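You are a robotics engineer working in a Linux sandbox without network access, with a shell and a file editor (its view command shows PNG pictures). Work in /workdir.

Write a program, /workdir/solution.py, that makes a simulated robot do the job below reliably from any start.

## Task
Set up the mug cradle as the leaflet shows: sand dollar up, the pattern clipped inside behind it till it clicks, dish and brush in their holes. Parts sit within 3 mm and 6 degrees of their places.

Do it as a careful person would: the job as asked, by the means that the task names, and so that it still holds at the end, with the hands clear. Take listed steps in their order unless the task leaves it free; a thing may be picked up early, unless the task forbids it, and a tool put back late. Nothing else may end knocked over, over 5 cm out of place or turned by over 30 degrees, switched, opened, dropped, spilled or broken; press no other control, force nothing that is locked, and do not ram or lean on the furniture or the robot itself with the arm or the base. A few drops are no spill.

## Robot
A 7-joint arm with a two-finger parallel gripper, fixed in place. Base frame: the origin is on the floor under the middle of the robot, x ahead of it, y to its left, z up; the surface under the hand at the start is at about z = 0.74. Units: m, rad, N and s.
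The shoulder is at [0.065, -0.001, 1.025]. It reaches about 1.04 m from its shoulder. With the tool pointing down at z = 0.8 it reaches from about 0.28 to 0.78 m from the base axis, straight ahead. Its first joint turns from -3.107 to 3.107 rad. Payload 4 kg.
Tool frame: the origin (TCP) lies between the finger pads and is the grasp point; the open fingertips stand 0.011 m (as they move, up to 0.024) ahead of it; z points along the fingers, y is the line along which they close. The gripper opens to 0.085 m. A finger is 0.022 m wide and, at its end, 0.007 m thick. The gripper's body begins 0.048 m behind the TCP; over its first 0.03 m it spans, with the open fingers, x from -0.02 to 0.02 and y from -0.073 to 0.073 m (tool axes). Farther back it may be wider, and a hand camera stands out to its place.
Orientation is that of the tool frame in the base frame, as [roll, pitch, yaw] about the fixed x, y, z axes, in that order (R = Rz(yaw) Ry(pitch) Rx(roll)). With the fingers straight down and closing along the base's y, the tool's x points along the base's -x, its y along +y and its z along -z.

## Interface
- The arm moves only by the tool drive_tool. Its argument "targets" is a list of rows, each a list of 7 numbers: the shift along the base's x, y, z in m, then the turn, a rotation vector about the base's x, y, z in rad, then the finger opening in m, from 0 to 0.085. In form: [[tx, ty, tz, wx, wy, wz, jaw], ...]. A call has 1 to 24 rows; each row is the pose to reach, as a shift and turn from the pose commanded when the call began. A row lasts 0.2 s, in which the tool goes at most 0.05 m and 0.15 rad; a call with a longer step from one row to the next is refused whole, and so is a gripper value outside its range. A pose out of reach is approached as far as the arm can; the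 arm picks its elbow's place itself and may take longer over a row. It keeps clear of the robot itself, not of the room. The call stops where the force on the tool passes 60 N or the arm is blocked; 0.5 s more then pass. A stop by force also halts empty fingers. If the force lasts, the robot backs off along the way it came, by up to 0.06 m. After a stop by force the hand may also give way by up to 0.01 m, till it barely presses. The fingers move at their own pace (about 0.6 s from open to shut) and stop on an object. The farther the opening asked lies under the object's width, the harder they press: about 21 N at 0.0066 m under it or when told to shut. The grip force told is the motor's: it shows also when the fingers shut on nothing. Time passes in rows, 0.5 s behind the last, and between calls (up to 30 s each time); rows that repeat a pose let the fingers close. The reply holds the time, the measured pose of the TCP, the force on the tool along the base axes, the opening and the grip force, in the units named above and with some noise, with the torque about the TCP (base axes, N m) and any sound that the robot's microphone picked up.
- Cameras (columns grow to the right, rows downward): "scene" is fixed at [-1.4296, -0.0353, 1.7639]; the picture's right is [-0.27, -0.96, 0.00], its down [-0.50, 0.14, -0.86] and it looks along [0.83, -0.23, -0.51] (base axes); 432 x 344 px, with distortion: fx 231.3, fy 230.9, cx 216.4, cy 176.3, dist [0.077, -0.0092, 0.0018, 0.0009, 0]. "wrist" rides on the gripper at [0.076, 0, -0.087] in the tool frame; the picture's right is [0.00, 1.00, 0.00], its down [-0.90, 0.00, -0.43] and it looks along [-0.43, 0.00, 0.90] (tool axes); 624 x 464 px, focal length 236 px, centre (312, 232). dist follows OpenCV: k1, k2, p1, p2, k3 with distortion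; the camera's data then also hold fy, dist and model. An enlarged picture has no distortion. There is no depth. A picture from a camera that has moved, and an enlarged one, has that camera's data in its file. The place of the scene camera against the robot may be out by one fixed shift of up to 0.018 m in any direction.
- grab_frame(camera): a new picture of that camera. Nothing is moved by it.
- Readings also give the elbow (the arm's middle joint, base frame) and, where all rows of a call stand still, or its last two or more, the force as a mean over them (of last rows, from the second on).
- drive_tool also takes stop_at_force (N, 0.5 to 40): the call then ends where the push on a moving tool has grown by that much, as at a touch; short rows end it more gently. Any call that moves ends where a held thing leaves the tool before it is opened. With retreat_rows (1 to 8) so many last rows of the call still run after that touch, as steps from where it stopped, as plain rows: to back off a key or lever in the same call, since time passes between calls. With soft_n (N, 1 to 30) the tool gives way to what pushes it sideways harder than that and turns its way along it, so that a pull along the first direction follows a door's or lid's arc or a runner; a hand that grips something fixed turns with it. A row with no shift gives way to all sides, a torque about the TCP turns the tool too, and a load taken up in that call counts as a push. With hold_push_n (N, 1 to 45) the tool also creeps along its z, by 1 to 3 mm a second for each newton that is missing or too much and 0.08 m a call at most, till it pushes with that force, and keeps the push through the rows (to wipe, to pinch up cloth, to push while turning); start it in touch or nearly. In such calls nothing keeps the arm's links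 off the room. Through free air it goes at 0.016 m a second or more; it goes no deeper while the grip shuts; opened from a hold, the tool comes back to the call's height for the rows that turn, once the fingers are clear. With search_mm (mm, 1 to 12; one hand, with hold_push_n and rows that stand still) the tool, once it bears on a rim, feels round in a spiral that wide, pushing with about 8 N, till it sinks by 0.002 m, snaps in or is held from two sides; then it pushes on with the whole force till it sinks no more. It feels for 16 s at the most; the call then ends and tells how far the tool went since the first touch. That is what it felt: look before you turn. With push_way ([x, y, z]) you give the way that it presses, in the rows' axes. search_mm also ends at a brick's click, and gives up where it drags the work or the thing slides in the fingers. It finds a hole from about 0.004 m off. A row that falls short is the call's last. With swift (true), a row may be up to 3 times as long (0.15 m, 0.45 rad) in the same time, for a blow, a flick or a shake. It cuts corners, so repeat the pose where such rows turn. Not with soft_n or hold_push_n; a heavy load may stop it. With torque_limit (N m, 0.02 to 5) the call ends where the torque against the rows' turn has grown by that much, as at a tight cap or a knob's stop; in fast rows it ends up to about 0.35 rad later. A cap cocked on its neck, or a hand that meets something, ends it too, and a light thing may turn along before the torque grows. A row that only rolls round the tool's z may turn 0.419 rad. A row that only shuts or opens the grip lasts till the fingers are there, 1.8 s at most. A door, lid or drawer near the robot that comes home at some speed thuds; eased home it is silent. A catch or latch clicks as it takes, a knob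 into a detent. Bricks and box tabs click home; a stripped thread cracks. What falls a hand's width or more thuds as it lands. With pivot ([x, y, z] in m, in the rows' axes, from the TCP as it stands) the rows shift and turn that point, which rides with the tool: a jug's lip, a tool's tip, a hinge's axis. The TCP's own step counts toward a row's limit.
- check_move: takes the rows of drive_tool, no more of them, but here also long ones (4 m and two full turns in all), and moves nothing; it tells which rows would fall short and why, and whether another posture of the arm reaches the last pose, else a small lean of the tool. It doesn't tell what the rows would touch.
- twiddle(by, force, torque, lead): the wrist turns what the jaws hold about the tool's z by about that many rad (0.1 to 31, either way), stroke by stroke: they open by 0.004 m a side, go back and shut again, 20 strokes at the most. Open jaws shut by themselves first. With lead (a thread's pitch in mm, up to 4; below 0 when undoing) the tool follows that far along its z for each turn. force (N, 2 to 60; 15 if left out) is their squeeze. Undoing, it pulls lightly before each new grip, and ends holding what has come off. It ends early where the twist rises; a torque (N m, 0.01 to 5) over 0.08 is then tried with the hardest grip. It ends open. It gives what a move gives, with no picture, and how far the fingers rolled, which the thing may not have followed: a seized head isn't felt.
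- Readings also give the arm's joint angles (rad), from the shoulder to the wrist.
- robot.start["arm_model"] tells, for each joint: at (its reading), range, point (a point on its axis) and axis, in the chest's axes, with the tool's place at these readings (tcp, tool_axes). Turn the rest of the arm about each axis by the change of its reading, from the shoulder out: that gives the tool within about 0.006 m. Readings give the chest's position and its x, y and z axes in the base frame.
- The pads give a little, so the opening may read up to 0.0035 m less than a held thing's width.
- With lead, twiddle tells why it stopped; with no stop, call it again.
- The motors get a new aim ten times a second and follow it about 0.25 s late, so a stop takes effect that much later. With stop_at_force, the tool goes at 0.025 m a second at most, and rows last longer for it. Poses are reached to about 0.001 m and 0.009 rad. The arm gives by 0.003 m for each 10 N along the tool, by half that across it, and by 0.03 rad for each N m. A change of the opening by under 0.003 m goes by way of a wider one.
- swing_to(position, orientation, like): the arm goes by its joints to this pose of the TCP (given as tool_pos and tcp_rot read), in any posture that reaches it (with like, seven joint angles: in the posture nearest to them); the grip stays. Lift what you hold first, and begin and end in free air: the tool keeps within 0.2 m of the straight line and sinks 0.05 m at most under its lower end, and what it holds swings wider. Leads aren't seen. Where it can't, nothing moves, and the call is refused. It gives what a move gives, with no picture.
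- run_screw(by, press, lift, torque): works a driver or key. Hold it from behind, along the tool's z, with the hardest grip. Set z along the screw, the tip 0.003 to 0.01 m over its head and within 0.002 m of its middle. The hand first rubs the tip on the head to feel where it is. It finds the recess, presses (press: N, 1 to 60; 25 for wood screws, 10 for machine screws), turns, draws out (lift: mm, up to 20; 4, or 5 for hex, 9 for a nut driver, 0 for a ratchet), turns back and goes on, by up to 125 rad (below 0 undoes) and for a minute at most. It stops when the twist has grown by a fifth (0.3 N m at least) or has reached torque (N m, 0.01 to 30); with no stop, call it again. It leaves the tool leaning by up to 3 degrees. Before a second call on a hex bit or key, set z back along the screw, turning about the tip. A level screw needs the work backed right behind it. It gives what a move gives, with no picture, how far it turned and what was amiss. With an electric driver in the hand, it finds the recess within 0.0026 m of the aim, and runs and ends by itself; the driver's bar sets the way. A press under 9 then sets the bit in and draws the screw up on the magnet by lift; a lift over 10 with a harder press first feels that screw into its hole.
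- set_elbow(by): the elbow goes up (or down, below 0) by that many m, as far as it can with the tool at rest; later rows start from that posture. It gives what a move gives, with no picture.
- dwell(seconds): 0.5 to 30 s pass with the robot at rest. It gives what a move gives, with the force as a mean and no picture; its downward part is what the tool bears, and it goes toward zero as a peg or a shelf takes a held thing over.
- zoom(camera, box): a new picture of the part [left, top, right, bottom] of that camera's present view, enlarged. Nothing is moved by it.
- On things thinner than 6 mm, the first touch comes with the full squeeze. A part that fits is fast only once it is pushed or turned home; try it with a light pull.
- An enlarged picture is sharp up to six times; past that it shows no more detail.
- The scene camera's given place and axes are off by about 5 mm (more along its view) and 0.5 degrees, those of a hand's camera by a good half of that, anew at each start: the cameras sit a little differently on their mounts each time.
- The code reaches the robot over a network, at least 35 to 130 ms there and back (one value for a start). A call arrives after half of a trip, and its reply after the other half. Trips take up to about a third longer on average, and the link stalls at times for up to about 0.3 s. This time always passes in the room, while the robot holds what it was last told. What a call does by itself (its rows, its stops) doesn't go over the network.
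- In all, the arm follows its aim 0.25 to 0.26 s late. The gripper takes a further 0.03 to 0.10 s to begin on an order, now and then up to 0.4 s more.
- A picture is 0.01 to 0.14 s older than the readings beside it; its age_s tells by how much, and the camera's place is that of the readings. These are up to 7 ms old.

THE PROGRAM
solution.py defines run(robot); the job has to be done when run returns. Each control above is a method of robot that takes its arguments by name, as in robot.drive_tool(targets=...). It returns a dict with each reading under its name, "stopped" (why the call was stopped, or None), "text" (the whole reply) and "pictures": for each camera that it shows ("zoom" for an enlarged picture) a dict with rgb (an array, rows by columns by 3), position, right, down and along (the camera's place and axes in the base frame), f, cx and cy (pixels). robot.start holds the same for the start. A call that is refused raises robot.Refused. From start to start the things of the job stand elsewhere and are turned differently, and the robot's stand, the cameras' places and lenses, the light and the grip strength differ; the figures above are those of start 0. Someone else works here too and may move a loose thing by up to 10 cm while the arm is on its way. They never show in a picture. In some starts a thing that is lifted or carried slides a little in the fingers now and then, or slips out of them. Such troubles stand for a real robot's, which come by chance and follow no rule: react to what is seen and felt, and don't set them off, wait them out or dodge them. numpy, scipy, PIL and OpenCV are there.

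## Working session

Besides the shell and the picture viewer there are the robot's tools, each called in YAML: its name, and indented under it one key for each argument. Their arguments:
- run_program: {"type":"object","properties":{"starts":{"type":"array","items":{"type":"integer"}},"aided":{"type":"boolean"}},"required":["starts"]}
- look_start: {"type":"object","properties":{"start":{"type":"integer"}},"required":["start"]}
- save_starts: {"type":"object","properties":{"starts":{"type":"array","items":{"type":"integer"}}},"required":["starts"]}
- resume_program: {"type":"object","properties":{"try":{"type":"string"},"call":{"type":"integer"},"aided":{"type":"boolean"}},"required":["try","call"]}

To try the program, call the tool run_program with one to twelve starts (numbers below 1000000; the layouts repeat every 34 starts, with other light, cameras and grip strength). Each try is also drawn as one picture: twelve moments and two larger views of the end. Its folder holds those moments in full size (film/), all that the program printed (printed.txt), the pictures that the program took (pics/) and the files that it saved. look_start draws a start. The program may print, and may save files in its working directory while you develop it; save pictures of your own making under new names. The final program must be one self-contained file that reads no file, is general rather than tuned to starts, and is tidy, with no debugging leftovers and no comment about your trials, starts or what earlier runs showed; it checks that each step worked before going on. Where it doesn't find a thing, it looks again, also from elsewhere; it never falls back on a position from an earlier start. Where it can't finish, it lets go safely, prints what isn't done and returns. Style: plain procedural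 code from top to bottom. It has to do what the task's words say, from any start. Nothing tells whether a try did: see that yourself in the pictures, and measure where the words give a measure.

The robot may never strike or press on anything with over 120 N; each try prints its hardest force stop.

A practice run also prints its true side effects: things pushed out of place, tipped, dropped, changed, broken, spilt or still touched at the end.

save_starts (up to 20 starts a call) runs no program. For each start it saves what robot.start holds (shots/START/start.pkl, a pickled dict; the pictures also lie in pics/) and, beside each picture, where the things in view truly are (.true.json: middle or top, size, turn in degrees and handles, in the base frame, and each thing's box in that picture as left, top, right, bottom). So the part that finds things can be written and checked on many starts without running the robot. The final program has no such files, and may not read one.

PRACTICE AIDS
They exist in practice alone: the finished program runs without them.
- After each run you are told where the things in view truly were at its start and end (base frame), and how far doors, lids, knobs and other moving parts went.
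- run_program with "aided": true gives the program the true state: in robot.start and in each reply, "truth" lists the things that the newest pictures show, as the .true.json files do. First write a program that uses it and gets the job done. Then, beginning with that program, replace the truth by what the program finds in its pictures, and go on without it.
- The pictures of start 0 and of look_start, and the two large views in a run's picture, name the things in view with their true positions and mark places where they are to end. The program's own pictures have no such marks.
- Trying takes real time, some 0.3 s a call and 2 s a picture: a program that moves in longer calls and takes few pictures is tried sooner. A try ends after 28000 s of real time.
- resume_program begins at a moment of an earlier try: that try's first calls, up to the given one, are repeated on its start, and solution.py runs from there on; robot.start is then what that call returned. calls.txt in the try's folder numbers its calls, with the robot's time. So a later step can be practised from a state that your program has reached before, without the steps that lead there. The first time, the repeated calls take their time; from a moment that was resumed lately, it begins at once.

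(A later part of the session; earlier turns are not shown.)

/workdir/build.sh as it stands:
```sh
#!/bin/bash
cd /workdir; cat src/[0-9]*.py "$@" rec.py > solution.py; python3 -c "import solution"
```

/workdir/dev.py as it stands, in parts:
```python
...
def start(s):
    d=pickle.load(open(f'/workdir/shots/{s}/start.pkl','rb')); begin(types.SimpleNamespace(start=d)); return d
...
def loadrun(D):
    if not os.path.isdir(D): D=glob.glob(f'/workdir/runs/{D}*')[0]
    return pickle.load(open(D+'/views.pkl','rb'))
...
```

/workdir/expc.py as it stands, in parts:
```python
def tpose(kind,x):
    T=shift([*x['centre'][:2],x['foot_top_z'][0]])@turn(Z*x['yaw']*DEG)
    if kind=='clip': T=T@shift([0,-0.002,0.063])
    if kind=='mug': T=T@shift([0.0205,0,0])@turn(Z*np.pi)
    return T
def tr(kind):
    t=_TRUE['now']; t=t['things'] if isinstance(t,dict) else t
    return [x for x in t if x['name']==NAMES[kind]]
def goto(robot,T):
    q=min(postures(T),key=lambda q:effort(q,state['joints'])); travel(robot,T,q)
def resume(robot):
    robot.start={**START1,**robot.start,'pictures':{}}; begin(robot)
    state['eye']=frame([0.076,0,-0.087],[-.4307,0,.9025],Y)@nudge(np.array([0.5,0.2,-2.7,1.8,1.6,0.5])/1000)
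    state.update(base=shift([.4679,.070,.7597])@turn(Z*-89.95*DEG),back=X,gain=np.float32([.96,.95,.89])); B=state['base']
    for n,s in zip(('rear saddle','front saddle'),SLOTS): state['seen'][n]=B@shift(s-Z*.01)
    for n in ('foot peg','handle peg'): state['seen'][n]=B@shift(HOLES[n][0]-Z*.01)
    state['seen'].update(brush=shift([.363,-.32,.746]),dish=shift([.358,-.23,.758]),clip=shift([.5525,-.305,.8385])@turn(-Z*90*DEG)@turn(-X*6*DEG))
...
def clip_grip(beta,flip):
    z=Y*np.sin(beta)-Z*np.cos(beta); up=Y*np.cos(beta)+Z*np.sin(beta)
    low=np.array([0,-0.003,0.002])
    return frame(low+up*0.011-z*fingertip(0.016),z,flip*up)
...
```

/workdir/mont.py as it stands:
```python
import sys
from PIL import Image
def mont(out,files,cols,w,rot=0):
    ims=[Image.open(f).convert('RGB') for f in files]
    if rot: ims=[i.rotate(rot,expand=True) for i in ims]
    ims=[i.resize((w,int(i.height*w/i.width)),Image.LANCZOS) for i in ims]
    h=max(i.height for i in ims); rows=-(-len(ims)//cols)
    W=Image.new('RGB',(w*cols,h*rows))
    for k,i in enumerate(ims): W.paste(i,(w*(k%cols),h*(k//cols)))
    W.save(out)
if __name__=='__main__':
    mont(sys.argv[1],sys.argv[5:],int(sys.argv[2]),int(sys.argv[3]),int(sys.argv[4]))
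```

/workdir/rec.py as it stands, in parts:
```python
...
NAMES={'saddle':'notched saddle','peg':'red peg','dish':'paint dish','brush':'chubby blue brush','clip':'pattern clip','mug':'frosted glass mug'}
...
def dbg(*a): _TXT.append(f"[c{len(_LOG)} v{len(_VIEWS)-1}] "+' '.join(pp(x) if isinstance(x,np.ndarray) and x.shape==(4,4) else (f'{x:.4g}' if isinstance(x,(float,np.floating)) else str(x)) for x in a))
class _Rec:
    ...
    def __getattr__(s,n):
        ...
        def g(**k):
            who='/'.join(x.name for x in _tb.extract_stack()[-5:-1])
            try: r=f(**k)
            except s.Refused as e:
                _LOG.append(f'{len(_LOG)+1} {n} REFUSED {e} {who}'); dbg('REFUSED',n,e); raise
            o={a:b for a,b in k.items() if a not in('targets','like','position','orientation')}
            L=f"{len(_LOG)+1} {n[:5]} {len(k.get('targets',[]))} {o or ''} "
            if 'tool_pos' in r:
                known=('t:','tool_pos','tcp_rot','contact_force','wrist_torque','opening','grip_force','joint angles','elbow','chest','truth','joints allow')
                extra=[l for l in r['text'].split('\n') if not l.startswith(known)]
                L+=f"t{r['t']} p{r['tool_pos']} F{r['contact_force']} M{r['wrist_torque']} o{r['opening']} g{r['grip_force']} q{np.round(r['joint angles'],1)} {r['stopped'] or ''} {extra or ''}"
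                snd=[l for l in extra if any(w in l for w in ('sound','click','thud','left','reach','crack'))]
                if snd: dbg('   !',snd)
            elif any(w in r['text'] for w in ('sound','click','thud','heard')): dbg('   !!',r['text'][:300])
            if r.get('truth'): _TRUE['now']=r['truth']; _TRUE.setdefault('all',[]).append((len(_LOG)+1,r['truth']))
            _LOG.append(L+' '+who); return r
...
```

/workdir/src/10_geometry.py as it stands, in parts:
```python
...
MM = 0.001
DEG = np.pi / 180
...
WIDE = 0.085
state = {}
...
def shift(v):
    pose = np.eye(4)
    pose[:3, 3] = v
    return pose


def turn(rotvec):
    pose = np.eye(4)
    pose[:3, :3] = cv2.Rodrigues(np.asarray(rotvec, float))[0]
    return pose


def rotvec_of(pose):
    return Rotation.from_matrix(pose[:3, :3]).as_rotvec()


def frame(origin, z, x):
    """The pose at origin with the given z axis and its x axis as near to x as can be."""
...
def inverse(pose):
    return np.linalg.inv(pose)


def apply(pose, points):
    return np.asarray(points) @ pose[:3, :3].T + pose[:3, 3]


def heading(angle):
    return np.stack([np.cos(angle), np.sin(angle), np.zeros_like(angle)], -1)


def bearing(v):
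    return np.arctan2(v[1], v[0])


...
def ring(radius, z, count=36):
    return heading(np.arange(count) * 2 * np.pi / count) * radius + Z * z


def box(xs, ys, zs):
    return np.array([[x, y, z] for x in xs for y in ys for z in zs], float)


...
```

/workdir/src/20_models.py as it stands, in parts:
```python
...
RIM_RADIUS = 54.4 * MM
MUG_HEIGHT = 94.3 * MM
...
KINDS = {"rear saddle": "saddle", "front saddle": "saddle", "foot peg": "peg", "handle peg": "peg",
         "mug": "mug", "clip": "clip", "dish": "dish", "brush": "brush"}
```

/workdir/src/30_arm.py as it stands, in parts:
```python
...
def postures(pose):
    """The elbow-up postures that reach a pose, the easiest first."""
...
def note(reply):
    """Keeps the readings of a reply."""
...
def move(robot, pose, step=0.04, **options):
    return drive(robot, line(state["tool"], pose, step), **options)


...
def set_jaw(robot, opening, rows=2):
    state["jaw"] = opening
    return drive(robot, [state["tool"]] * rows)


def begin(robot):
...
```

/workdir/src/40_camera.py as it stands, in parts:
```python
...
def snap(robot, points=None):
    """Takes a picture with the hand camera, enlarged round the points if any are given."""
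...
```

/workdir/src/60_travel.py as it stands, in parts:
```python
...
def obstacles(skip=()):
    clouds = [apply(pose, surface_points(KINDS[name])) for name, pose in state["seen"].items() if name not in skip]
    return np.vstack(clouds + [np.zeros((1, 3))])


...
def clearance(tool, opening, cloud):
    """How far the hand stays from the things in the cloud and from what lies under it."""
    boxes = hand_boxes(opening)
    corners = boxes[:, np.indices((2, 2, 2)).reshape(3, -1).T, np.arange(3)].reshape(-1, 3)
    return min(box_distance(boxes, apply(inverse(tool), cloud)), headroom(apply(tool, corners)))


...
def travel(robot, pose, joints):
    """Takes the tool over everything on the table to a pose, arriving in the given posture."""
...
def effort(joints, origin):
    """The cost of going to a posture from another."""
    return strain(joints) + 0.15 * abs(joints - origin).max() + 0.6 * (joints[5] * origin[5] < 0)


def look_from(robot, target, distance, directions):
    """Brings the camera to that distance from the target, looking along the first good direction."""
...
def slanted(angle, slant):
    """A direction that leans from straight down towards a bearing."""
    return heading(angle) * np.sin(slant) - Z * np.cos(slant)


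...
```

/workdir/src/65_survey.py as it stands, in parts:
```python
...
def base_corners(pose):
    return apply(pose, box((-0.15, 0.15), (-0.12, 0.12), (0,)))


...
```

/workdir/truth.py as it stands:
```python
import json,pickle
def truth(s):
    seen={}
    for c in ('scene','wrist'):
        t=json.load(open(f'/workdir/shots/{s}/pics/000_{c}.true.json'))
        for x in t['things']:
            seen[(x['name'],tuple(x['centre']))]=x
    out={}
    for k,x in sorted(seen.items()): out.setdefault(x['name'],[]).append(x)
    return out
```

```bash
cd /workdir && cut -c1-260 runs/012*/log.txt | grep -v grab_ | sed -n 8,40p; cat runs/012*/printed.txt; grep -v "drive_tool$\|grab_frame$\|zoom$" runs/012*/calls.txt
```

```text
10 drive 4  t141.0 p[0.4157, -0.2177, 0.8849] F[0.4, 0.5, 0.7] M[-0.05, 0.0, 0.02] o0.0161 g26.1 q[-0.6  0.4 -0.   1.9 -0.   0.8  1. ]   run/run/move/drive
11 drive 6  t142.8 p[0.4168, -0.2176, 0.8833] F[-0.3, -0.5, -0.6] M[0.01, -0.02, -0.02] o0.0161 g26.1 q[-0.6  0.4 -0.   1.9  0.   0.8  0.9]  ['mean force: [0.18, -0.14, 0.03]'] _run_code/<module>/run/run
12 drive 6  t144.6 p[0.4167, -0.2173, 0.8823] F[0.2, 0.5, 0.1] M[0.02, 0.0, 0.02] o0.0161 g26.0 q[-0.6  0.5 -0.   1.9  0.   0.8  0.9]  ['mean force: [0.02, -0.07, -0.13]'] _run_code/<module>/run/run
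14 drive 6  t146.5 p[0.4169, -0.2177, 0.8812] F[-0.6, -0.3, -0.1] M[-0.04, 0.01, -0.02] o0.0161 g25.7 q[-0.6  0.5 -0.   1.9  0.   0.8  0.9]  ['mean force: [0.06, -0.57, -0.12]'] _run_code/<module>/run/run
15 drive 6  t148.3 p[0.4169, -0.2174, 0.8806] F[-0.5, 0.4, 0.1] M[-0.01, -0.03, -0.03] o0.0161 g26.2 q[-0.6  0.5 -0.   1.9  0.   0.8  0.9]  ['mean force: [0.17, 0.22, -0.16]'] _run_code/<module>/run/run
17 drive 6  t150.3 p[0.4162, -0.2177, 0.8797] F[0.4, -0.6, 1.4] M[-0.02, 0.01, -0.01] o0.0161 g25.6 q[-0.6  0.5 -0.   1.9  0.   0.8  0.9]  ['mean force: [0.29, -0.12, 1.73]'] _run_code/<module>/run/run
18 drive 6  t152.1 p[0.4162, -0.218, 0.8794] F[-1.1, 0.0, 5.4] M[-0.03, 0.03, 0.0] o0.0161 g25.6 q[-0.6  0.5 -0.   1.9  0.   0.8  0.9]  ['mean force: [-0.5, -0.09, 4.47]'] _run_code/<module>/run/run
20 drive 6  t154.1 p[0.4163, -0.218, 0.8794] F[0.2, 0.2, 4.6] M[0.01, -0.01, -0.02] o0.0161 g25.8 q[-0.6  0.5 -0.   1.9  0.   0.8  0.9]  ['mean force: [-0.37, 0.04, 4.22]'] _run_code/<module>/run/run
21 drive 6  t155.9 p[0.4163, -0.2178, 0.8793] F[-1.6, -0.3, 6.5] M[-0.05, 0.01, 0.0] o0.0161 g25.8 q[-0.6  0.5 -0.   1.9  0.   0.8  0.9]  ['mean force: [-0.63, -0.37, 6.67]'] _run_code/<module>/run/run
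23 drive 6  t157.8 p[0.4166, -0.2181, 0.8792] F[-0.8, 0.2, 8.2] M[-0.05, -0.04, -0.03] o0.0161 g25.5 q[-0.6  0.5 -0.   1.9  0.   0.8  0.9]  ['mean force: [-1.2, 0.13, 8.71]'] _run_code/<module>/run/run
24 drive 6  t159.6 p[0.4163, -0.2181, 0.8791] F[-1.9, -0.5, 9.2] M[0.0, 0.01, 0.04] o0.0161 g26.0 q[-0.6  0.5 -0.   1.9  0.   0.8  0.9]  ['mean force: [-1.68, -0.18, 10.42]'] _run_code/<module>/run/run
26 drive 6  t161.6 p[0.4166, -0.2184, 0.8783] F[-2.2, 0.4, 11.4] M[0.01, -0.01, 0.0] o0.0161 g25.7 q[-0.6  0.5 -0.   1.9  0.   0.8  0.9]  ['mean force: [-2.18, 0.26, 11.04]', 'heard: snap'] _run_code/<module>/run/run
27 drive 6  t163.4 p[0.4166, -0.2185, 0.8782] F[-2.6, 0.5, 12.9] M[0.04, 0.01, -0.01] o0.0161 g25.8 q[-0.6  0.5 -0.   1.9  0.   0.8  0.9]  ['mean force: [-2.59, 0.06, 12.77]'] _run_code/<module>/run/run
29 drive 6  t165.3 p[0.4166, -0.2185, 0.8782] F[-2.5, -0.4, 15.0] M[0.04, -0.01, 0.01] o0.0161 g25.3 q[-0.6  0.5 -0.   1.9  0.   0.8  0.9]  ['mean force: [-3.14, 0.47, 14.86]'] _run_code/<module>/run/run
30 drive 6  t167.1 p[0.4166, -0.2187, 0.8781] F[-3.4, -0.2, 16.5] M[0.05, 0.0, 0.03] o0.0161 g25.7 q[-0.6  0.5 -0.   1.9  0.   0.8  0.9]  ['mean force: [-3.71, 0.35, 16.92]'] _run_code/<module>/run/run
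32 drive 6  t169.1 p[0.4166, -0.2185, 0.8782] F[0.9, 0.0, 4.6] M[-0.07, -0.01, -0.04] o0.0161 g25.1 q[-0.6  0.5 -0.   1.9  0.   0.8  0.9]  ['mean force: [-0.12, -0.32, 4.85]'] _run_code/<module>/run/run
34 drive 6  t171.0 p[0.4165, -0.2179, 0.8785] F[1.4, -1.2, 1.3] M[-0.15, 0.05, -0.04] o0.0161 g25.8 q[-0.6  0.5 -0.   1.9  0.   0.8  0.9]  ['mean force: [0.35, -1.23, 0.32]'] _run_code/<module>/run/run
36 drive 6  t173.0 p[0.4164, -0.2179, 0.8786] F[0.3, 0.5, -2.1] M[-0.03, 0.17, -0.01] o0.0161 g26.5 q[-0.6  0.5 -0.   1.9  0.   0.8  0.9]  ['mean force: [-0.22, 0.16, -2.17]'] _run_code/<module>/run/run
38 drive 6  t174.9 p[0.4165, -0.2178, 0.8806] F[-0.2, 0.7, -3.2] M[-0.1, 0.16, 0.01] o0.0161 g25.9 q[-0.6  0.5 -0.   1.9  0.   0.8  0.9]  ['mean force: [-0.08, 0.05, -3.33]'] _run_code/<module>/run/run
40 drive 6  t176.9 p[0.4161, -0.2179, 0.8825] F[-1.0, 1.2, -4.3] M[-0.09, 0.18, 0.01] o0.0161 g26.2 q[-0.6  0.5 -0.   1.8  0.   0.8  0.9]  ['mean force: [0.11, 0.31, -3.26]'] _run_code/<module>/run/run
42 drive 6  t178.8 p[0.4163, -0.2179, 0.8861] F[0.9, 0.3, -3.9] M[-0.07, 0.14, -0.04] o0.0161 g25.5 q[-0.6  0.4 -0.   1.8  0.   0.8  0.9]  ['mean force: [-0.11, 0.17, -3.26]'] _run_code/<module>/run/run
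44 drive 6  t180.7 p[0.4157, -0.2178, 0.8902] F[-0.7, -0.1, -2.7] M[-0.1, 0.15, 0.02] o0.0161 g25.9 q[-0.6  0.4 -0.   1.8  0.   0.9  0.9]  ['mean force: [-0.2, 0.03, -3.44]'] _run_code/<module>/run/run
46 drive 4 {'stop_at_force': 5} t182.3 p[0.4165, -0.2174, 0.8787] F[-0.4, -1.1, 0.1] M[-0.05, 0.11, 0.02] o0.0161 g26.1 q[-0.6  0.5 -0.   1.9  0.   0.8  0.9]   run/run/move/drive
47 drive 2  t183.5 p[0.4171, -0.2167, 0.8791] F[-0.1, 0.7, 0.2] M[0.02, -0.03, 0.03] o0.0348 g0.0 q[-0.6  0.5 -0.   1.9  0.   0.8  0.9]  ['mean force: [0.16, 0.03, 0.0]'] run/run/set_jaw/drive
48 drive 4  t184.9 p[0.4171, -0.2176, 0.9595] F[-0.2, 0.4, 0.5] M[0.01, -0.04, -0.03] o0.0348 g0.1 q[-0.6  0.3 -0.   1.7  0.   1.1  0.9]   run/run/move/drive
50 drive 12  t188.1 p[0.4549, 0.1628, 0.8866] F[0.1, 0.4, -0.8] M[-0.05, -0.03, 0.04] o0.0 g20.5 q[ 0.4  0.5 -0.1  1.8  0.   0.9 -0.4]   run/goto/travel/drive
51 drive 7 {'stop_at_force': 5} t190.4 p[0.457, 0.1614, 0.8566] F[0.7, -0.5, 0.6] M[0.02, -0.01, 0.01] o0.0 g20.5 q[ 0.3  0.5 -0.1  1.8  0.   0.8 -0.4] stopped in row 7: the force on the tool changed by as much as was asked; the commanded pose now lies on the 
52 drive 6 {'hold_push_n': 20} t192.2 p[0.458, 0.1618, 0.8567] F[-1.4, -1.9, 19.4] M[-0.04, 0.18, 0.01] o0.0 g16.0 q[ 0.3  0.5 -0.1  1.8  0.   0.8 -0.4]  ['mean force: [-1.91, -1.22, 17.57]'] <module>/run/run/drive
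53 drive 6 {'hold_push_n': 40} t194.0 p[0.4602, 0.1632, 0.8568] F[-3.9, -2.1, 40.0] M[-0.08, 0.37, -0.01] o0.0 g15.9 q[ 0.3  0.5 -0.   1.8  0.   0.8 -0.4]  ['mean force: [-3.38, -2.15, 37.23]'] <module>/run/run/drive
54 drive 2  t195.1 p[0.4515, 0.1608, 0.8849] F[0.2, 0.2, 0.2] M[0.0, -0.02, 0.0] o0.0 g20.6 q[ 0.4  0.5 -0.   1.8  0.   0.9 -0.4]   run/run/move/drive
9 22.7 s swing_to
21 42.1 s swing_to
```

```bash
cd /workdir && grep -l heard runs/*/log.txt; sed -i "s/for w in ('sound','click','thud','left','reach','crack')/for w in ('heard','left','reach','slid')/" rec.py
cat > exp8.py <<'E'
def tt(): return [(x['name'][:3],x['centre'],x['tilt']) for x in _TRUE['now'] if x['name'][:3] in('pat','fro') or x['name']=='cradle base' or (x['tilt'] and x['name'][:3] in ('red','not'))]
def run(robot):
    resume(robot); B=state['base']; state['seen'].pop('clip'); goal=B@frame([-.0825,-.012,.0727],[np.cos(7*DEG),0,np.sin(7*DEG)],Y)@shift([0,-.0004,-.0007]); state['seen']['mug']=goal
    C=shift([.5533,-.3047,.8384])@turn(-Z*90*DEG)@turn(-X*5.7*DEG); G=clip_grip(40*DEG,1); state['jaw']=0.04
    goto(robot,C@G@shift(-Z*0.06))
    move(robot,C@G,0.015); set_jaw(robot,0); state['grip']=inverse(state['tool'])@C; state['held']='clip'
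    move(robot,shift(Z*0.015)@state['tool'],0.005); move(robot,shift(Z*0.07)@state['tool'],0.03)
    K=goal@shift([0,RIM_RADIUS,MUG_HEIGHT])@turn(Z*np.pi); G=turn(X*3*DEG)@inverse(state['grip'])
    goto(robot,K@shift([0,0.003,0.08])@G)
    move(robot,K@shift([0,0.0,0.016])@G,0.015)
    move(robot,K@shift([0,0.0,0.004])@G,0.003)
    G=inverse(state['grip']); P=state['tool']; y=0
    for z in range(2,-34,-2):
        Q=K@shift([0,y*MM,z*MM])@G
        r=note(robot.drive_tool(targets=[np.r_[Q[:3,3]-P[:3,3],rotvec_of(Q@inverse(P)),0].tolist()]*4)); P=Q
        F=K[:3,:3].T@r['mean force']
        if z%4==0: snap(robot)
        dbg(z,y,inverse(K)@state['tool']@state['grip'],F,r['wrist_torque'],r.get('heard'),tt() if z%4==0 else '')
        y+=np.clip((0.9*F[2]+3+F[1])/5,-1,1)
        if F[2]>20 or r.get('heard'): break
    robot.grab_frame(camera='scene'); dbg(tt()); snap(robot); dbg(tt())
    move(robot,K@shift([0,0,-0.004])@G,0.004); snap(robot); dbg(state['force'],tt())
    move(robot,shift(Z*0.006)@K@shift([0,0,0.003])@G,0.003); snap(robot); dbg(state['force'],tt())
    move(robot,shift(Z*0.002)@K@G,0.003); move(robot,shift(-Z*0.004)@K@G,0.001,stop_at_force=3); dbg(state['force'])
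    set_jaw(robot,0.035); move(robot,state['tool']@shift(-Z*0.08),0.02); state['held']=None
    look_from(robot,apply(goal,Z*0.04),0.22,[B[:3,:3]@[0.3,0.3,-1]]); snap(robot); dbg(tt(),tr('peg'),tr('saddle'))
E
./build.sh expc.py exp8.py
```

```text
runs/012_start1/log.txt
```

resume_program:
  try: "008_start1"
  call: 111
  aided: true

```text
start 1: the program ran to its end; ended at 218 s after 43 calls; force stops 0; side effects: none; picture: runs/013_start1/film.png
truly, at the start (base frame, m): cradle base middle [0.468, 0.07, 0.75], turned -90.0 degrees; notched saddle middle [0.459, 0.465, 0.779], turned -99.0 degrees; notched saddle middle [0.45, 0.405, 0.779], turned -99.0 degrees; frosted glass mug middle [0.461, -0.181, 0.805], turned -70.0 degrees; paint dish middle [0.358, -0.23, 0.77], turned -90.0 degrees; chubby blue brush middle [0.363, -0.32, 0.821], turned -90.0 degrees; pattern clip middle [0.555, -0.305, 0.816], turned -90.0 degrees; mug board middle [0.448, -0.23, 0.789], turned -90.0 degrees; leaflet middle [0.743, 0.046, 0.873], turned -88.0 degrees
truly, at the end (base frame, m): cradle base middle [0.468, 0.07, 0.75], turned -90.0 degrees; notched saddle middle [0.456, 0.122, 0.783], turned -90.0 degrees; red peg middle [0.456, 0.162, 0.791], turned -83.0 degrees; notched saddle middle [0.456, 0.07, 0.784], turned -90.0 degrees; red peg middle [0.545, 0.088, 0.791], turned -89.0 degrees; frosted glass mug middle [0.476, 0.107, 0.837], turned -180.0 degrees; paint dish middle [0.358, -0.23, 0.77], turned -90.0 degrees; chubby blue brush middle [0.363, -0.32, 0.821], turned -90.0 degrees; pattern clip middle [0.456, 0.087, 0.889], turned -180.0 degrees; leaflet middle [0.743, 0.046, 0.873], turned -88.0 degrees; cradle parts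 board middle [0.449, 0.395, 0.749], turned -99.0 degrees; mug board middle [0.448, -0.23, 0.789], turned -90.0 degrees
```

```bash
cd /workdir; cat runs/013*/dbg.txt | cut -c1-420
```

```text
[c10 v-1] 2 0 [ 0.3 -0.3  2.7] [0.2 0.  0.1] [ 0.1  -0.3   0.56] [0.05, -0.01, 0.01] None 
[c12 v0] 0 0.6402 [ 0.2 -0.4  1. ] [0.  0.1 0.1] [ 0.22 -2.17  1.36] [0.13, 0.0, 0.03] None [('cra', [0.468, 0.07, 0.75], 0), ('not', [0.456, 0.123, 0.784], 1), ('fro', [0.476, 0.107, 0.837], 82), ('pat', [0.457, 0.086, 0.889], 80)]
[c13 v0] -2 1.052 [ 0.5 -0.9 -0.6] [-0.1  0.1  0.1] [ 0.43 -3.41  2.04] [0.12, 0.02, -0.01] None 
[c15 v1] -4 1.338 [ 0.1 -1.3 -2. ] [-0.2 -0.   0.2] [ 0.59 -5.06  3.11] [0.24, -0.02, 0.06] None [('cra', [0.468, 0.07, 0.75], 0), ('not', [0.456, 0.123, 0.784], 2), ('fro', [0.476, 0.109, 0.837], 81), ('pat', [0.457, 0.089, 0.889], 81)]
[c16 v1] -6 1.486 [-0.1 -1.5 -4. ] [-0.2 -0.1  0.2] [ 0.63 -6.65  3.55] [0.22, 0.02, 0.08] None 
[c18 v2] -8 1.394 [-0.1 -2.  -5.3] [-0.2 -0.1  0.2] [ 0.81 -7.6   4.69] [0.26, -0.01, 0.09] None [('cra', [0.468, 0.07, 0.75], 0), ('not', [0.456, 0.125, 0.784], 5), ('fro', [0.476, 0.112, 0.838], 81), ('pat', [0.457, 0.093, 0.89], 81)]
[c19 v2] -10 1.318 [-0.2 -2.3 -7.2] [-0.2 -0.1  0.2] [ 0.05 -7.56  4.41] [0.24, -0.02, 0.06] None 
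[c21 v3] -12 1.201 [-0.3 -2.6 -9. ] [-0.2 -0.1  0.2] [  0.82 -10.03   5.99] [0.25, 0.02, 0.08] None [('cra', [0.468, 0.07, 0.75], 0), ('not', [0.456, 0.126, 0.784], 8), ('fro', [0.476, 0.115, 0.838], 81), ('pat', [0.457, 0.096, 0.89], 81)]
[c22 v3] -14 0.873 [ -0.   -3.4 -11. ] [-0.1  0.1  0.2] [ 0.67 -8.78  5.68] [0.14, 0.03, 0.07] None 
[c24 v4] -16 0.7392 [ -0.2  -3.7 -12.1] [-0.2  0.1  0.2] [  0.61 -10.17   6.11] [0.21, 0.01, 0.07] None [('cra', [0.468, 0.07, 0.75], 0), ('not', [0.456, 0.126, 0.784], 9), ('fro', [0.476, 0.117, 0.838], 80), ('pat', [0.457, 0.1, 0.891], 81)]
[c25 v4] -18 0.4057 [ -0.1  -4.7 -14.3] [-0.2  0.1  0.2] [  0.86 -10.69   6.29] [0.18, 0.02, 0.05] None 
[c27 v5] -20 -0.0009113 [ -0.2  -4.6 -15.5] [-0.2  0.1  0.2] [  0.99 -11.73   7.33] [0.2, 0.0, 0.08] None [('cra', [0.468, 0.07, 0.75], 0), ('not', [0.456, 0.127, 0.784], 9), ('fro', [0.477, 0.119, 0.838], 79), ('pat', [0.457, 0.103, 0.892], 81)]
[c28 v5] -22 -0.4276 [ -0.4  -5.1 -16.6] [0.  0.  0.2] [  1.37 -11.83   8.35] [0.15, 0.01, 0.08] None 
[c28 v5]    ! ['heard: snap']
[c30 v6] -24 -0.6901 [ -0.9  -5.3 -18.5] [0.2 0.  0.3] [  1.83 -12.4    8.8 ] [0.05, 0.04, 0.13] snap [('cra', [0.468, 0.07, 0.75], 0), ('not', [0.456, 0.127, 0.784], 10), ('fro', [0.477, 0.122, 0.838], 78), ('pat', [0.457, 0.106, 0.892], 80)]
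[c31 v6] [('cra', [0.468, 0.07, 0.75], 0), ('not', [0.456, 0.127, 0.784], 10), ('fro', [0.477, 0.122, 0.838], 78), ('pat', [0.457, 0.106, 0.892], 80)]
[c32 v7] [('cra', [0.468, 0.07, 0.75], 0), ('not', [0.456, 0.127, 0.784], 10), ('fro', [0.477, 0.122, 0.838], 78), ('pat', [0.457, 0.106, 0.892], 81)]
[c34 v8] [ 1.5 -1.2  8.1] [('cra', [0.468, 0.07, 0.75], 0), ('not', [0.456, 0.125, 0.784], 6), ('fro', [0.476, 0.116, 0.838], 84), ('pat', [0.456, 0.095, 0.889], 84)]
[c36 v9] [-0.3  0.1 -3.5] [('cra', [0.468, 0.07, 0.75], 0), ('fro', [0.476, 0.103, 0.839], 82), ('pat', [0.456, 0.085, 0.892], 82)]
[c38 v9] [0.2 0.5 0.4]
[c43 v10] [('cra', [0.468, 0.07, 0.75], 0), ('fro', [0.476, 0.107, 0.837], 83), ('pat', [0.456, 0.087, 0.889], 83)] [{'name': 'red peg', 'centre': [0.456, 0.162, 0.791], 'size': [0.016, 0.016, 0.083], 'yaw': -83.0, 'tilt': 0, 'foot_top_z': [0.75, 0.833]}, {'name': 'red peg', 'centre': [0.545, 0.088, 0.791], 'size': [0.016, 0.016, 0.083], 'yaw': -89.0, 'tilt': 0, 'foot_top_z': [0.75, 0.833]}] [{'name': 'notched saddle
```

```bash
cd /workdir && sed -i 's/y+=np.clip((0.9\*F\[2\]+3+F\[1\])\/5,-1,1)/y+=np.clip((min(1.6*F[2]+7,24)+F[1])\/5,-1.5,1.5)/' exp8.py && ./build.sh expc.py exp8.py
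```

```text
(no output)
```

resume_program:
  try: "008_start1"
  call: 111
  aided: true

```text
start 1: the program ran to its end; ended at 210 s after 35 calls; force stops 0; side effects: none; picture: runs/014_start1/film.png
truly, at the start (base frame, m): cradle base middle [0.468, 0.07, 0.75], turned -90.0 degrees; notched saddle middle [0.459, 0.465, 0.779], turned -99.0 degrees; notched saddle middle [0.45, 0.405, 0.779], turned -99.0 degrees; frosted glass mug middle [0.461, -0.181, 0.805], turned -70.0 degrees; paint dish middle [0.358, -0.23, 0.77], turned -90.0 degrees; chubby blue brush middle [0.363, -0.32, 0.821], turned -90.0 degrees; pattern clip middle [0.555, -0.305, 0.816], turned -90.0 degrees; mug board middle [0.448, -0.23, 0.789], turned -90.0 degrees; leaflet middle [0.743, 0.046, 0.873], turned -88.0 degrees
truly, at the end (base frame, m): cradle base middle [0.468, 0.07, 0.75], turned -90.0 degrees; notched saddle middle [0.456, 0.122, 0.783], turned -90.0 degrees; red peg middle [0.456, 0.162, 0.791], turned -89.0 degrees; notched saddle middle [0.456, 0.071, 0.784], turned -90.0 degrees; red peg middle [0.545, 0.088, 0.791], turned -89.0 degrees; frosted glass mug middle [0.476, 0.107, 0.837], turned -180.0 degrees; paint dish middle [0.358, -0.23, 0.77], turned -90.0 degrees; chubby blue brush middle [0.363, -0.32, 0.821], turned -90.0 degrees; pattern clip middle [0.456, 0.088, 0.89], turned -180.0 degrees; leaflet middle [0.743, 0.046, 0.873], turned -88.0 degrees; cradle parts board middle [0.449, 0.395, 0.749], turned -99.0 degrees; mug board middle [0.448, -0.23, 0.789], turned -90.0 degrees
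```

```bash
cd /workdir; cat runs/014*/dbg.txt | cut -c1-420
```

```text
[c10 v-1] 2 0 [-0.1  0.5  2.1] [ 0.2 -0.4  0.2] [-0.17  0.6   0.26] [-0.02, -0.01, 0.0] None 
[c12 v0] 0 1.5 [0.1 0.9 0.4] [ 0.2 -0.4  0.2] [-0.23 -0.3   0.72] [-0.02, 0.03, -0.01] None [('cra', [0.468, 0.07, 0.75], 0), ('not', [0.456, 0.123, 0.784], 1), ('fro', [0.476, 0.107, 0.837], 82), ('pat', [0.456, 0.087, 0.89], 83)]
[c13 v0] -2 3 [-0.2  1.  -0.7] [ 0.1 -0.4  0.2] [ 0.42 -3.54  2.6 ] [0.06, -0.04, -0.01] None 
[c15 v1] -4 4.5 [-0.4  1.3 -2.2] [ 0.  -0.4  0.2] [ 0.4  -6.25  4.  ] [0.1, 0.03, 0.06] None [('cra', [0.468, 0.07, 0.75], 0), ('not', [0.456, 0.124, 0.784], 4), ('fro', [0.476, 0.11, 0.837], 83), ('pat', [0.457, 0.089, 0.889], 83)]
[c16 v1] -6 5.931 [-0.5  1.2 -3.9] [-0.3 -0.4  0.3] [ 0.63 -7.67  4.72] [0.22, -0.02, 0.04] None 
[c18 v2] -8 7.306 [-0.4  1.6 -4.5] [-0.4 -0.4  0.5] [ -0.14 -12.05   6.56] [0.3, 0.02, 0.02] None [('cra', [0.468, 0.07, 0.75], 0), ('not', [0.456, 0.126, 0.784], 8), ('not', [0.456, 0.071, 0.784], 1), ('fro', [0.476, 0.113, 0.838], 83), ('pat', [0.456, 0.092, 0.889], 84)]
[c19 v2] -10 8.395 [-0.3  1.7 -6.1] [-0.4 -0.3  0.5] [  0.05 -14.25   8.  ] [0.32, 0.01, 0.02] None 
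[c21 v3] -12 9.503 [-0.6  1.8 -7.2] [-0.4 -0.4  0.4] [  1.33 -16.3    9.48] [0.31, 0.05, 0.07] None [('cra', [0.468, 0.07, 0.75], 0), ('not', [0.456, 0.127, 0.784], 9), ('not', [0.456, 0.072, 0.784], 3), ('fro', [0.476, 0.115, 0.838], 83), ('pat', [0.457, 0.094, 0.889], 86)]
[c21 v3]    ! ['heard: snap']
[c22 v3] -14 10.68 [-0.9  1.7 -8.2] [-0.3 -0.3  0.5] [  0.94 -19.27  10.85] [0.24, 0.03, 0.01] snap 
[c23 v3] [('cra', [0.468, 0.07, 0.75], 0), ('not', [0.456, 0.127, 0.784], 9), ('not', [0.456, 0.072, 0.784], 3), ('fro', [0.476, 0.116, 0.838], 83), ('pat', [0.457, 0.095, 0.889], 86)]
[c24 v4] [('cra', [0.468, 0.07, 0.75], 0), ('not', [0.456, 0.127, 0.784], 9), ('not', [0.456, 0.072, 0.784], 3), ('fro', [0.476, 0.116, 0.838], 83), ('pat', [0.457, 0.095, 0.889], 86)]
[c26 v5] [-0.3 -3.8 15.2] [('cra', [0.468, 0.07, 0.75], 0), ('not', [0.456, 0.126, 0.784], 8), ('not', [0.456, 0.072, 0.784], 3), ('fro', [0.476, 0.115, 0.838], 83), ('pat', [0.456, 0.094, 0.889], 86)]
[c28 v6] [ 1.5  0.8 -1.5] [('cra', [0.468, 0.07, 0.75], 0), ('not', [0.455, 0.069, 0.784], 3), ('fro', [0.475, 0.105, 0.839], 84), ('pat', [0.455, 0.085, 0.891], 85)]
[c30 v6] [-0.7 -0.9 -0.9]
[c35 v7] [('cra', [0.468, 0.07, 0.75], 0), ('not', [0.456, 0.071, 0.784], 1), ('fro', [0.476, 0.107, 0.837], 83), ('pat', [0.456, 0.088, 0.89], 83)] [{'name': 'red peg', 'centre': [0.456, 0.162, 0.791], 'size': [0.016, 0.016, 0.083], 'yaw': -89.0, 'tilt': 0, 'foot_top_z': [0.75, 0.833]}, {'name': 'red peg', 'centre': [0.545, 0.088, 0.791], 'size': [0.016, 0.016, 0.083], 'yaw': -89.0, 'tilt': 0, 'foot_top_z': [0.75, 0
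```

```bash
cd /workdir && python3 mont.py pics/a.png 3 624 0 runs/004*/{mb,mbz,mug1z,mug3z,parts,partsz}.png
```

```text
(no output)
```

View /workdir/pics/a.png

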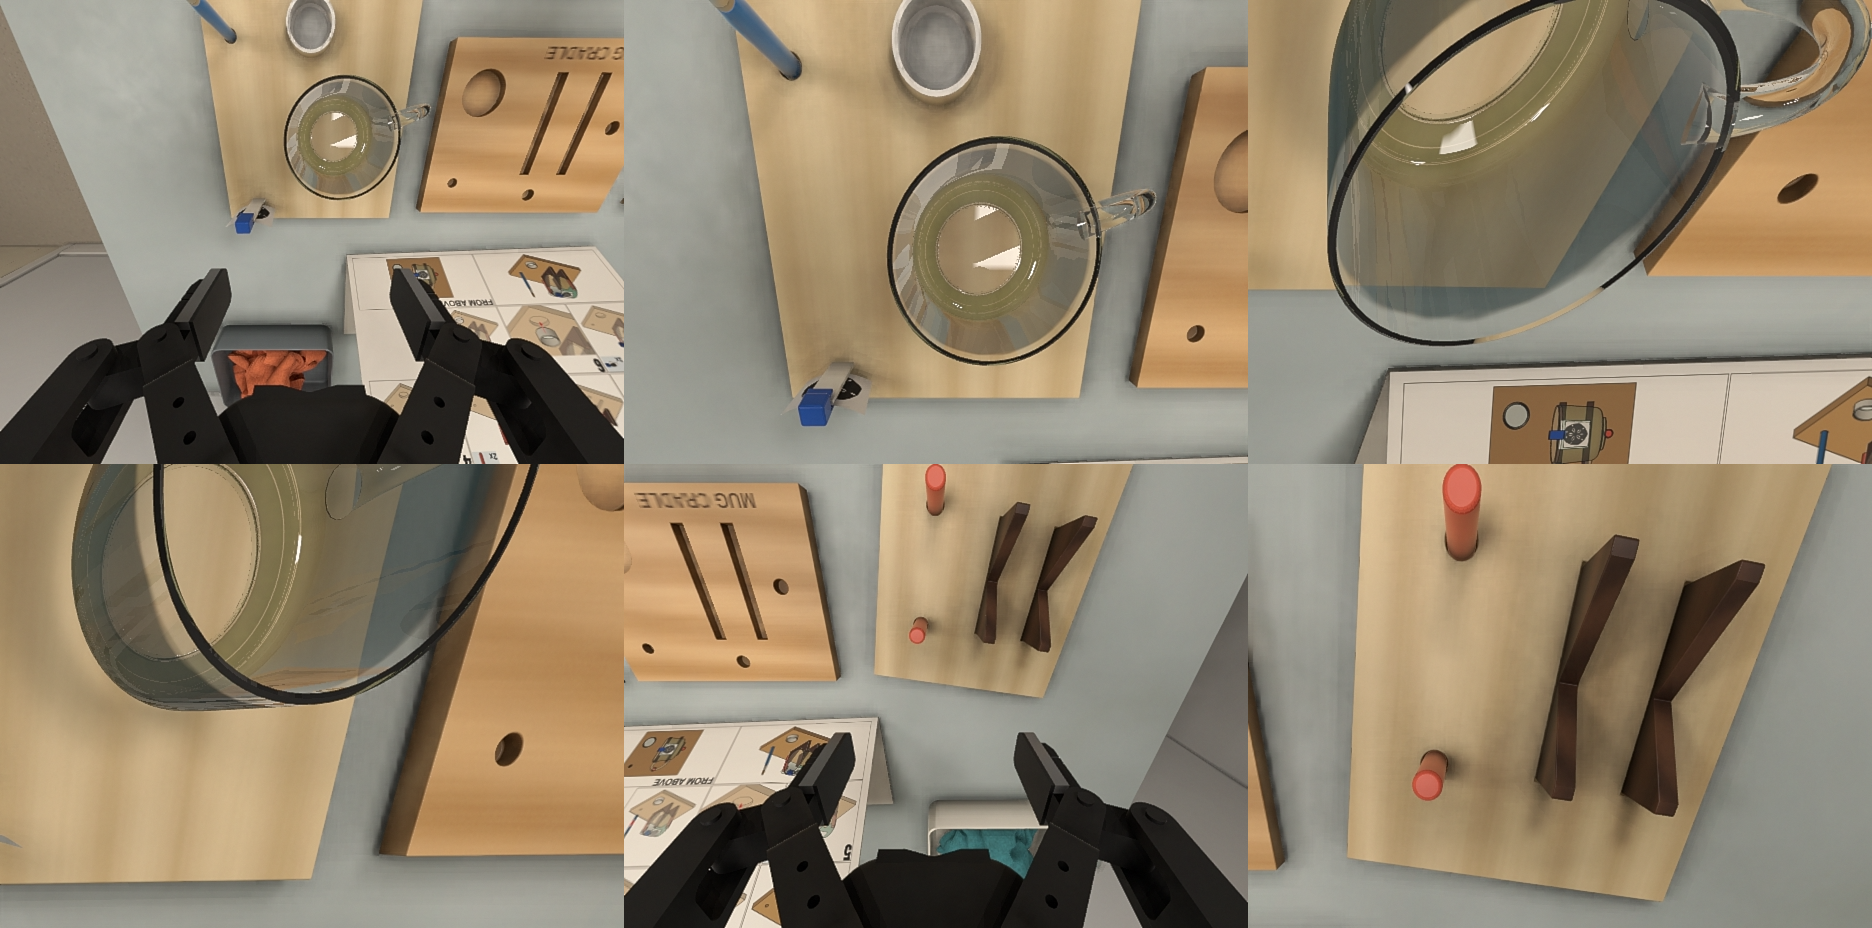

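```bash
cd /workdir && cat cal1.py | head -40; cat > t.py <<'E'
from dev import *
for R in ('007','008'):
    V=loadrun(R); print(R,len(V)); print({k:v for k,v in V[1]['pic'].items()})
    E=None
    for r in V[:14]:
        p=r['pic']; C=frame(p['position'],p['along'],np.array(p['right'])); e=inverse(r['tool'])@C
        if E is None: E=e
        d=inverse(E)@e; print(r['call'],d[:3,3]*1e3,rotvec_of(d)*1e3)
E
python3 t.py
```

```text
from dev import *
from scipy.optimize import least_squares
V=loadrun('007'); ids=[1,3,5]+list(range(6,17))+[18,19,20,21,22]
NOM=frame([0.076,0,-0.087],[-.4307,0,.9025],Y)
for mode in (0,1):
    vs=[getview(V,i) for i in ids]; state['eye']=NOM
    if mode:
        for v in vs:
            p=V[v['id']]['pic']; v['tool']=frame(p['position'],p['along'],np.array(p['right']))@inverse(NOM)
    B,a=fit_base(vs,shift([.468,.07,.76])@turn(-Z*np.pi/2),(10,7,4,3,3),True)
    print(mode,pp(B),pp(inverse(NOM)@state['eye']),rotvec_of(inverse(NOM)@state['eye'])*1000,a)
    for v in vs:
        x=np.zeros(6)
        for r in (5,3,2):
            m=[match_base(v,B@nudge(x),r)]; x=robust_fit(lambda x:misfit(m,B@nudge(x)),x,np.array([.01,.01,.01,.01,.01,.1]),0.3)
        print('  ',v['id'],B[:3,:3]@x[:3]*1000,B[:3,:3]@x[3:]*1000,np.median(abs(misfit(m,B@nudge(x)))).round(2))
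007 23
{'position': array([0.47, 0.07, 1.24]), 'right': array([-0., -1., -0.]), 'down': array([-0.9 ,  0.  ,  0.43]), 'along': array([-0.43,  0.  , -0.9 ]), 'f': 683.8, 'cx': 310.6, 'cy': 588.7, 'age_s': 0.102}
3 [-0.  0. -0.] [ 0. -0. -0.]
8 [-0.06  0.09 -0.01] [1.42 0.83 0.29]
10 [0.69 0.35 0.16] [-0.96  1.86 -0.59]
15 [0.75 0.49 0.4 ] [-0.15  2.22  0.09]
19 [ 0.21 -0.81  0.2 ] [-0.32  1.6  -1.32]
24 [ 0.41 -1.3   0.32] [ 0.18  0.8  -0.99]
27 [ 0.35 -0.88 -0.21] [-0.09  0.63 -0.96]
30 [ 1.24 -0.81 -0.15] [ 1.62  0.45 -0.24]
33 [-0.09  0.21  0.41] [ 0.69  0.6  -0.8 ]
37 [1.   0.77 0.59] [ 0.62 -0.01 -0.49]
40 [ 1.73 -0.05  0.14] [ 0.15  0.83 -1.79]
43 [ 1.9   0.   -0.03] [ 1.04  0.96 -0.18]
46 [-0.09  0.16  0.22] [ 0.63  1.1  -1.36]
49 [-0.11  0.29  0.07] [ 0.42  2.63 -0.22]
008 17
{'position': array([ 0.48, -0.26,  0.97]), 'right': array([ 0.17, -0.98, -0.09]), 'down': array([-0.96, -0.15, -0.25]), 'along': array([ 0.23,  0.12, -0.97]), 'f': 235.8, 'cx': 312.0, 'cy': 232.0, 'age_s': 0.083}
3 [-0. -0.  0.] [-0.  0.  0.]
7 [-0.55 -0.1   0.25] [ 0.24  0.27 -0.64]
10 [-0.53  0.07  0.4 ] [1.03 0.85 0.1 ]
14 [0.82 0.4  1.35] [ 1.11 -0.36 -0.98]
18 [1.35 0.47 1.15] [ 0.64 -1.24 -0.64]
21 [1.31 0.7  1.3 ] [ 0.45 -3.57 -1.07]
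25 [1.42 0.06 0.96] [-0.49 -2.37 -2.41]
27 [0.29 0.21 1.03] [ 2.3  -1.95 -1.23]
29 [-0.24  0.13 -0.  ] [ 1.2  -0.11  1.41]
31 [0.16 0.5  0.52] [ 0.62  1.17 -0.03]
34 [-0.3   0.21  0.33] [ 0.9   0.65 -0.26]
37 [-0.26  0.08 -0.  ] [ 0.2   0.03 -0.58]
41 [0.88 0.25 1.2 ] [-0.12 -1.71 -2.  ]
43 [0.78 0.27 1.44] [ 0.59 -2.57 -0.89]
```

```bash
cd /workdir && cat > exp9.py <<'E'
def view_from(robot,place,target,rolls):
    opts=[]
    sight=frame(state['eye'][:3,3],[-0.1,0,1],X)
    for k,pull in enumerate((0,0.04,0.08,0.12,0.18)):
        p=place-heading(bearing(place))*pull
        for j,roll in enumerate(rolls):
            tool=frame(p,target-p,heading(bearing(place)+roll*DEG))@inverse(sight)
            if clearance(tool,WIDE,obstacles())>0.02: opts+=[(effort(q,state['joints'])+0.4*k+0.3*j,tool,q) for q in postures(tool)]
    _,tool,q=min(opts,key=lambda o:o[0]); travel(robot,tool,q); a=state['tool']; note(robot.dwell(seconds=0.5)); dbg('settle',(inverse(tool)@a)[:3,3]*1e3,(inverse(tool)@state['tool'])[:3,3]*1e3,state['joints'],q)
def run(robot):
    begin(robot)
    t=robot.start['truth']; t=t['things'] if isinstance(t,dict) else t
    if not any(x['name']=='cradle base' for x in t): return
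    b=[x for x in t if x['name']=='cradle base'][0]; B=shift([*b['centre'][:2],0.76])@turn(Z*b['yaw']*DEG); m=B[:3,3]
    state.update(base=B,back=heading(bearing(m))); side=np.cross(Z,state['back'])
    view_from(robot,m+Z*0.48,m,[0]); snap(robot); T=list(_TRUE['now']); snap(robot,base_corners(B))
    boards=[np.array([*x['centre'][:2],0.76]) for n in ('cradle parts board','mug board') for x in T if x['name']==n]
    area=box((-.17,.17),(-.17,.17),(0,.1))
    for c in boards: snap(robot,c+area)
    _TRUE['now']=T; L={k:[tpose(k,x) for x in tr(k)] for k in NAMES}; dbg(T)
    for n,k in KINDS.items():
        if L[k]: state['seen'][n]=L[k].pop(0)
    S=state['seen']
    view_from(robot,m+side*0.14+Z*0.27,m,[-80,-60]); snap(robot,base_corners(B))
    view_from(robot,boards[0]+Z*0.36,boards[0],[0]); snap(robot,base_corners(B)); snap(robot,boards[0]+area)
    view_from(robot,m-side*0.14+Z*0.27,m,[80,60]); snap(robot,base_corners(B))
    view_from(robot,boards[1]+Z*0.36,boards[1],[0]); snap(robot,base_corners(B)); snap(robot,boards[1]+area)
    c=apply(S['mug'],Z*0.09); view_from(robot,c+Z*0.22,c,[0,30,-30]); snap(robot,c+ring(0.11,0))
    C=S['clip']; c=C[:3,3]; pts=apply(C,box((-.04,.04),(-.04,.04),(-.075,.025)))
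    for az,sl in ((0,20),(70,40),(-70,40)):
        try: view_from(robot,c-0.2*slanted(bearing(c)+az*DEG,sl*DEG),c-Z*0.02,[0,40,-40,80,-80]); snap(robot,pts)
        except ValueError: dbg('no view',az)
    dbg(tr('clip'),tr('mug'))
E
./build.sh expc.py exp9.py
```

```text
(no output)
```

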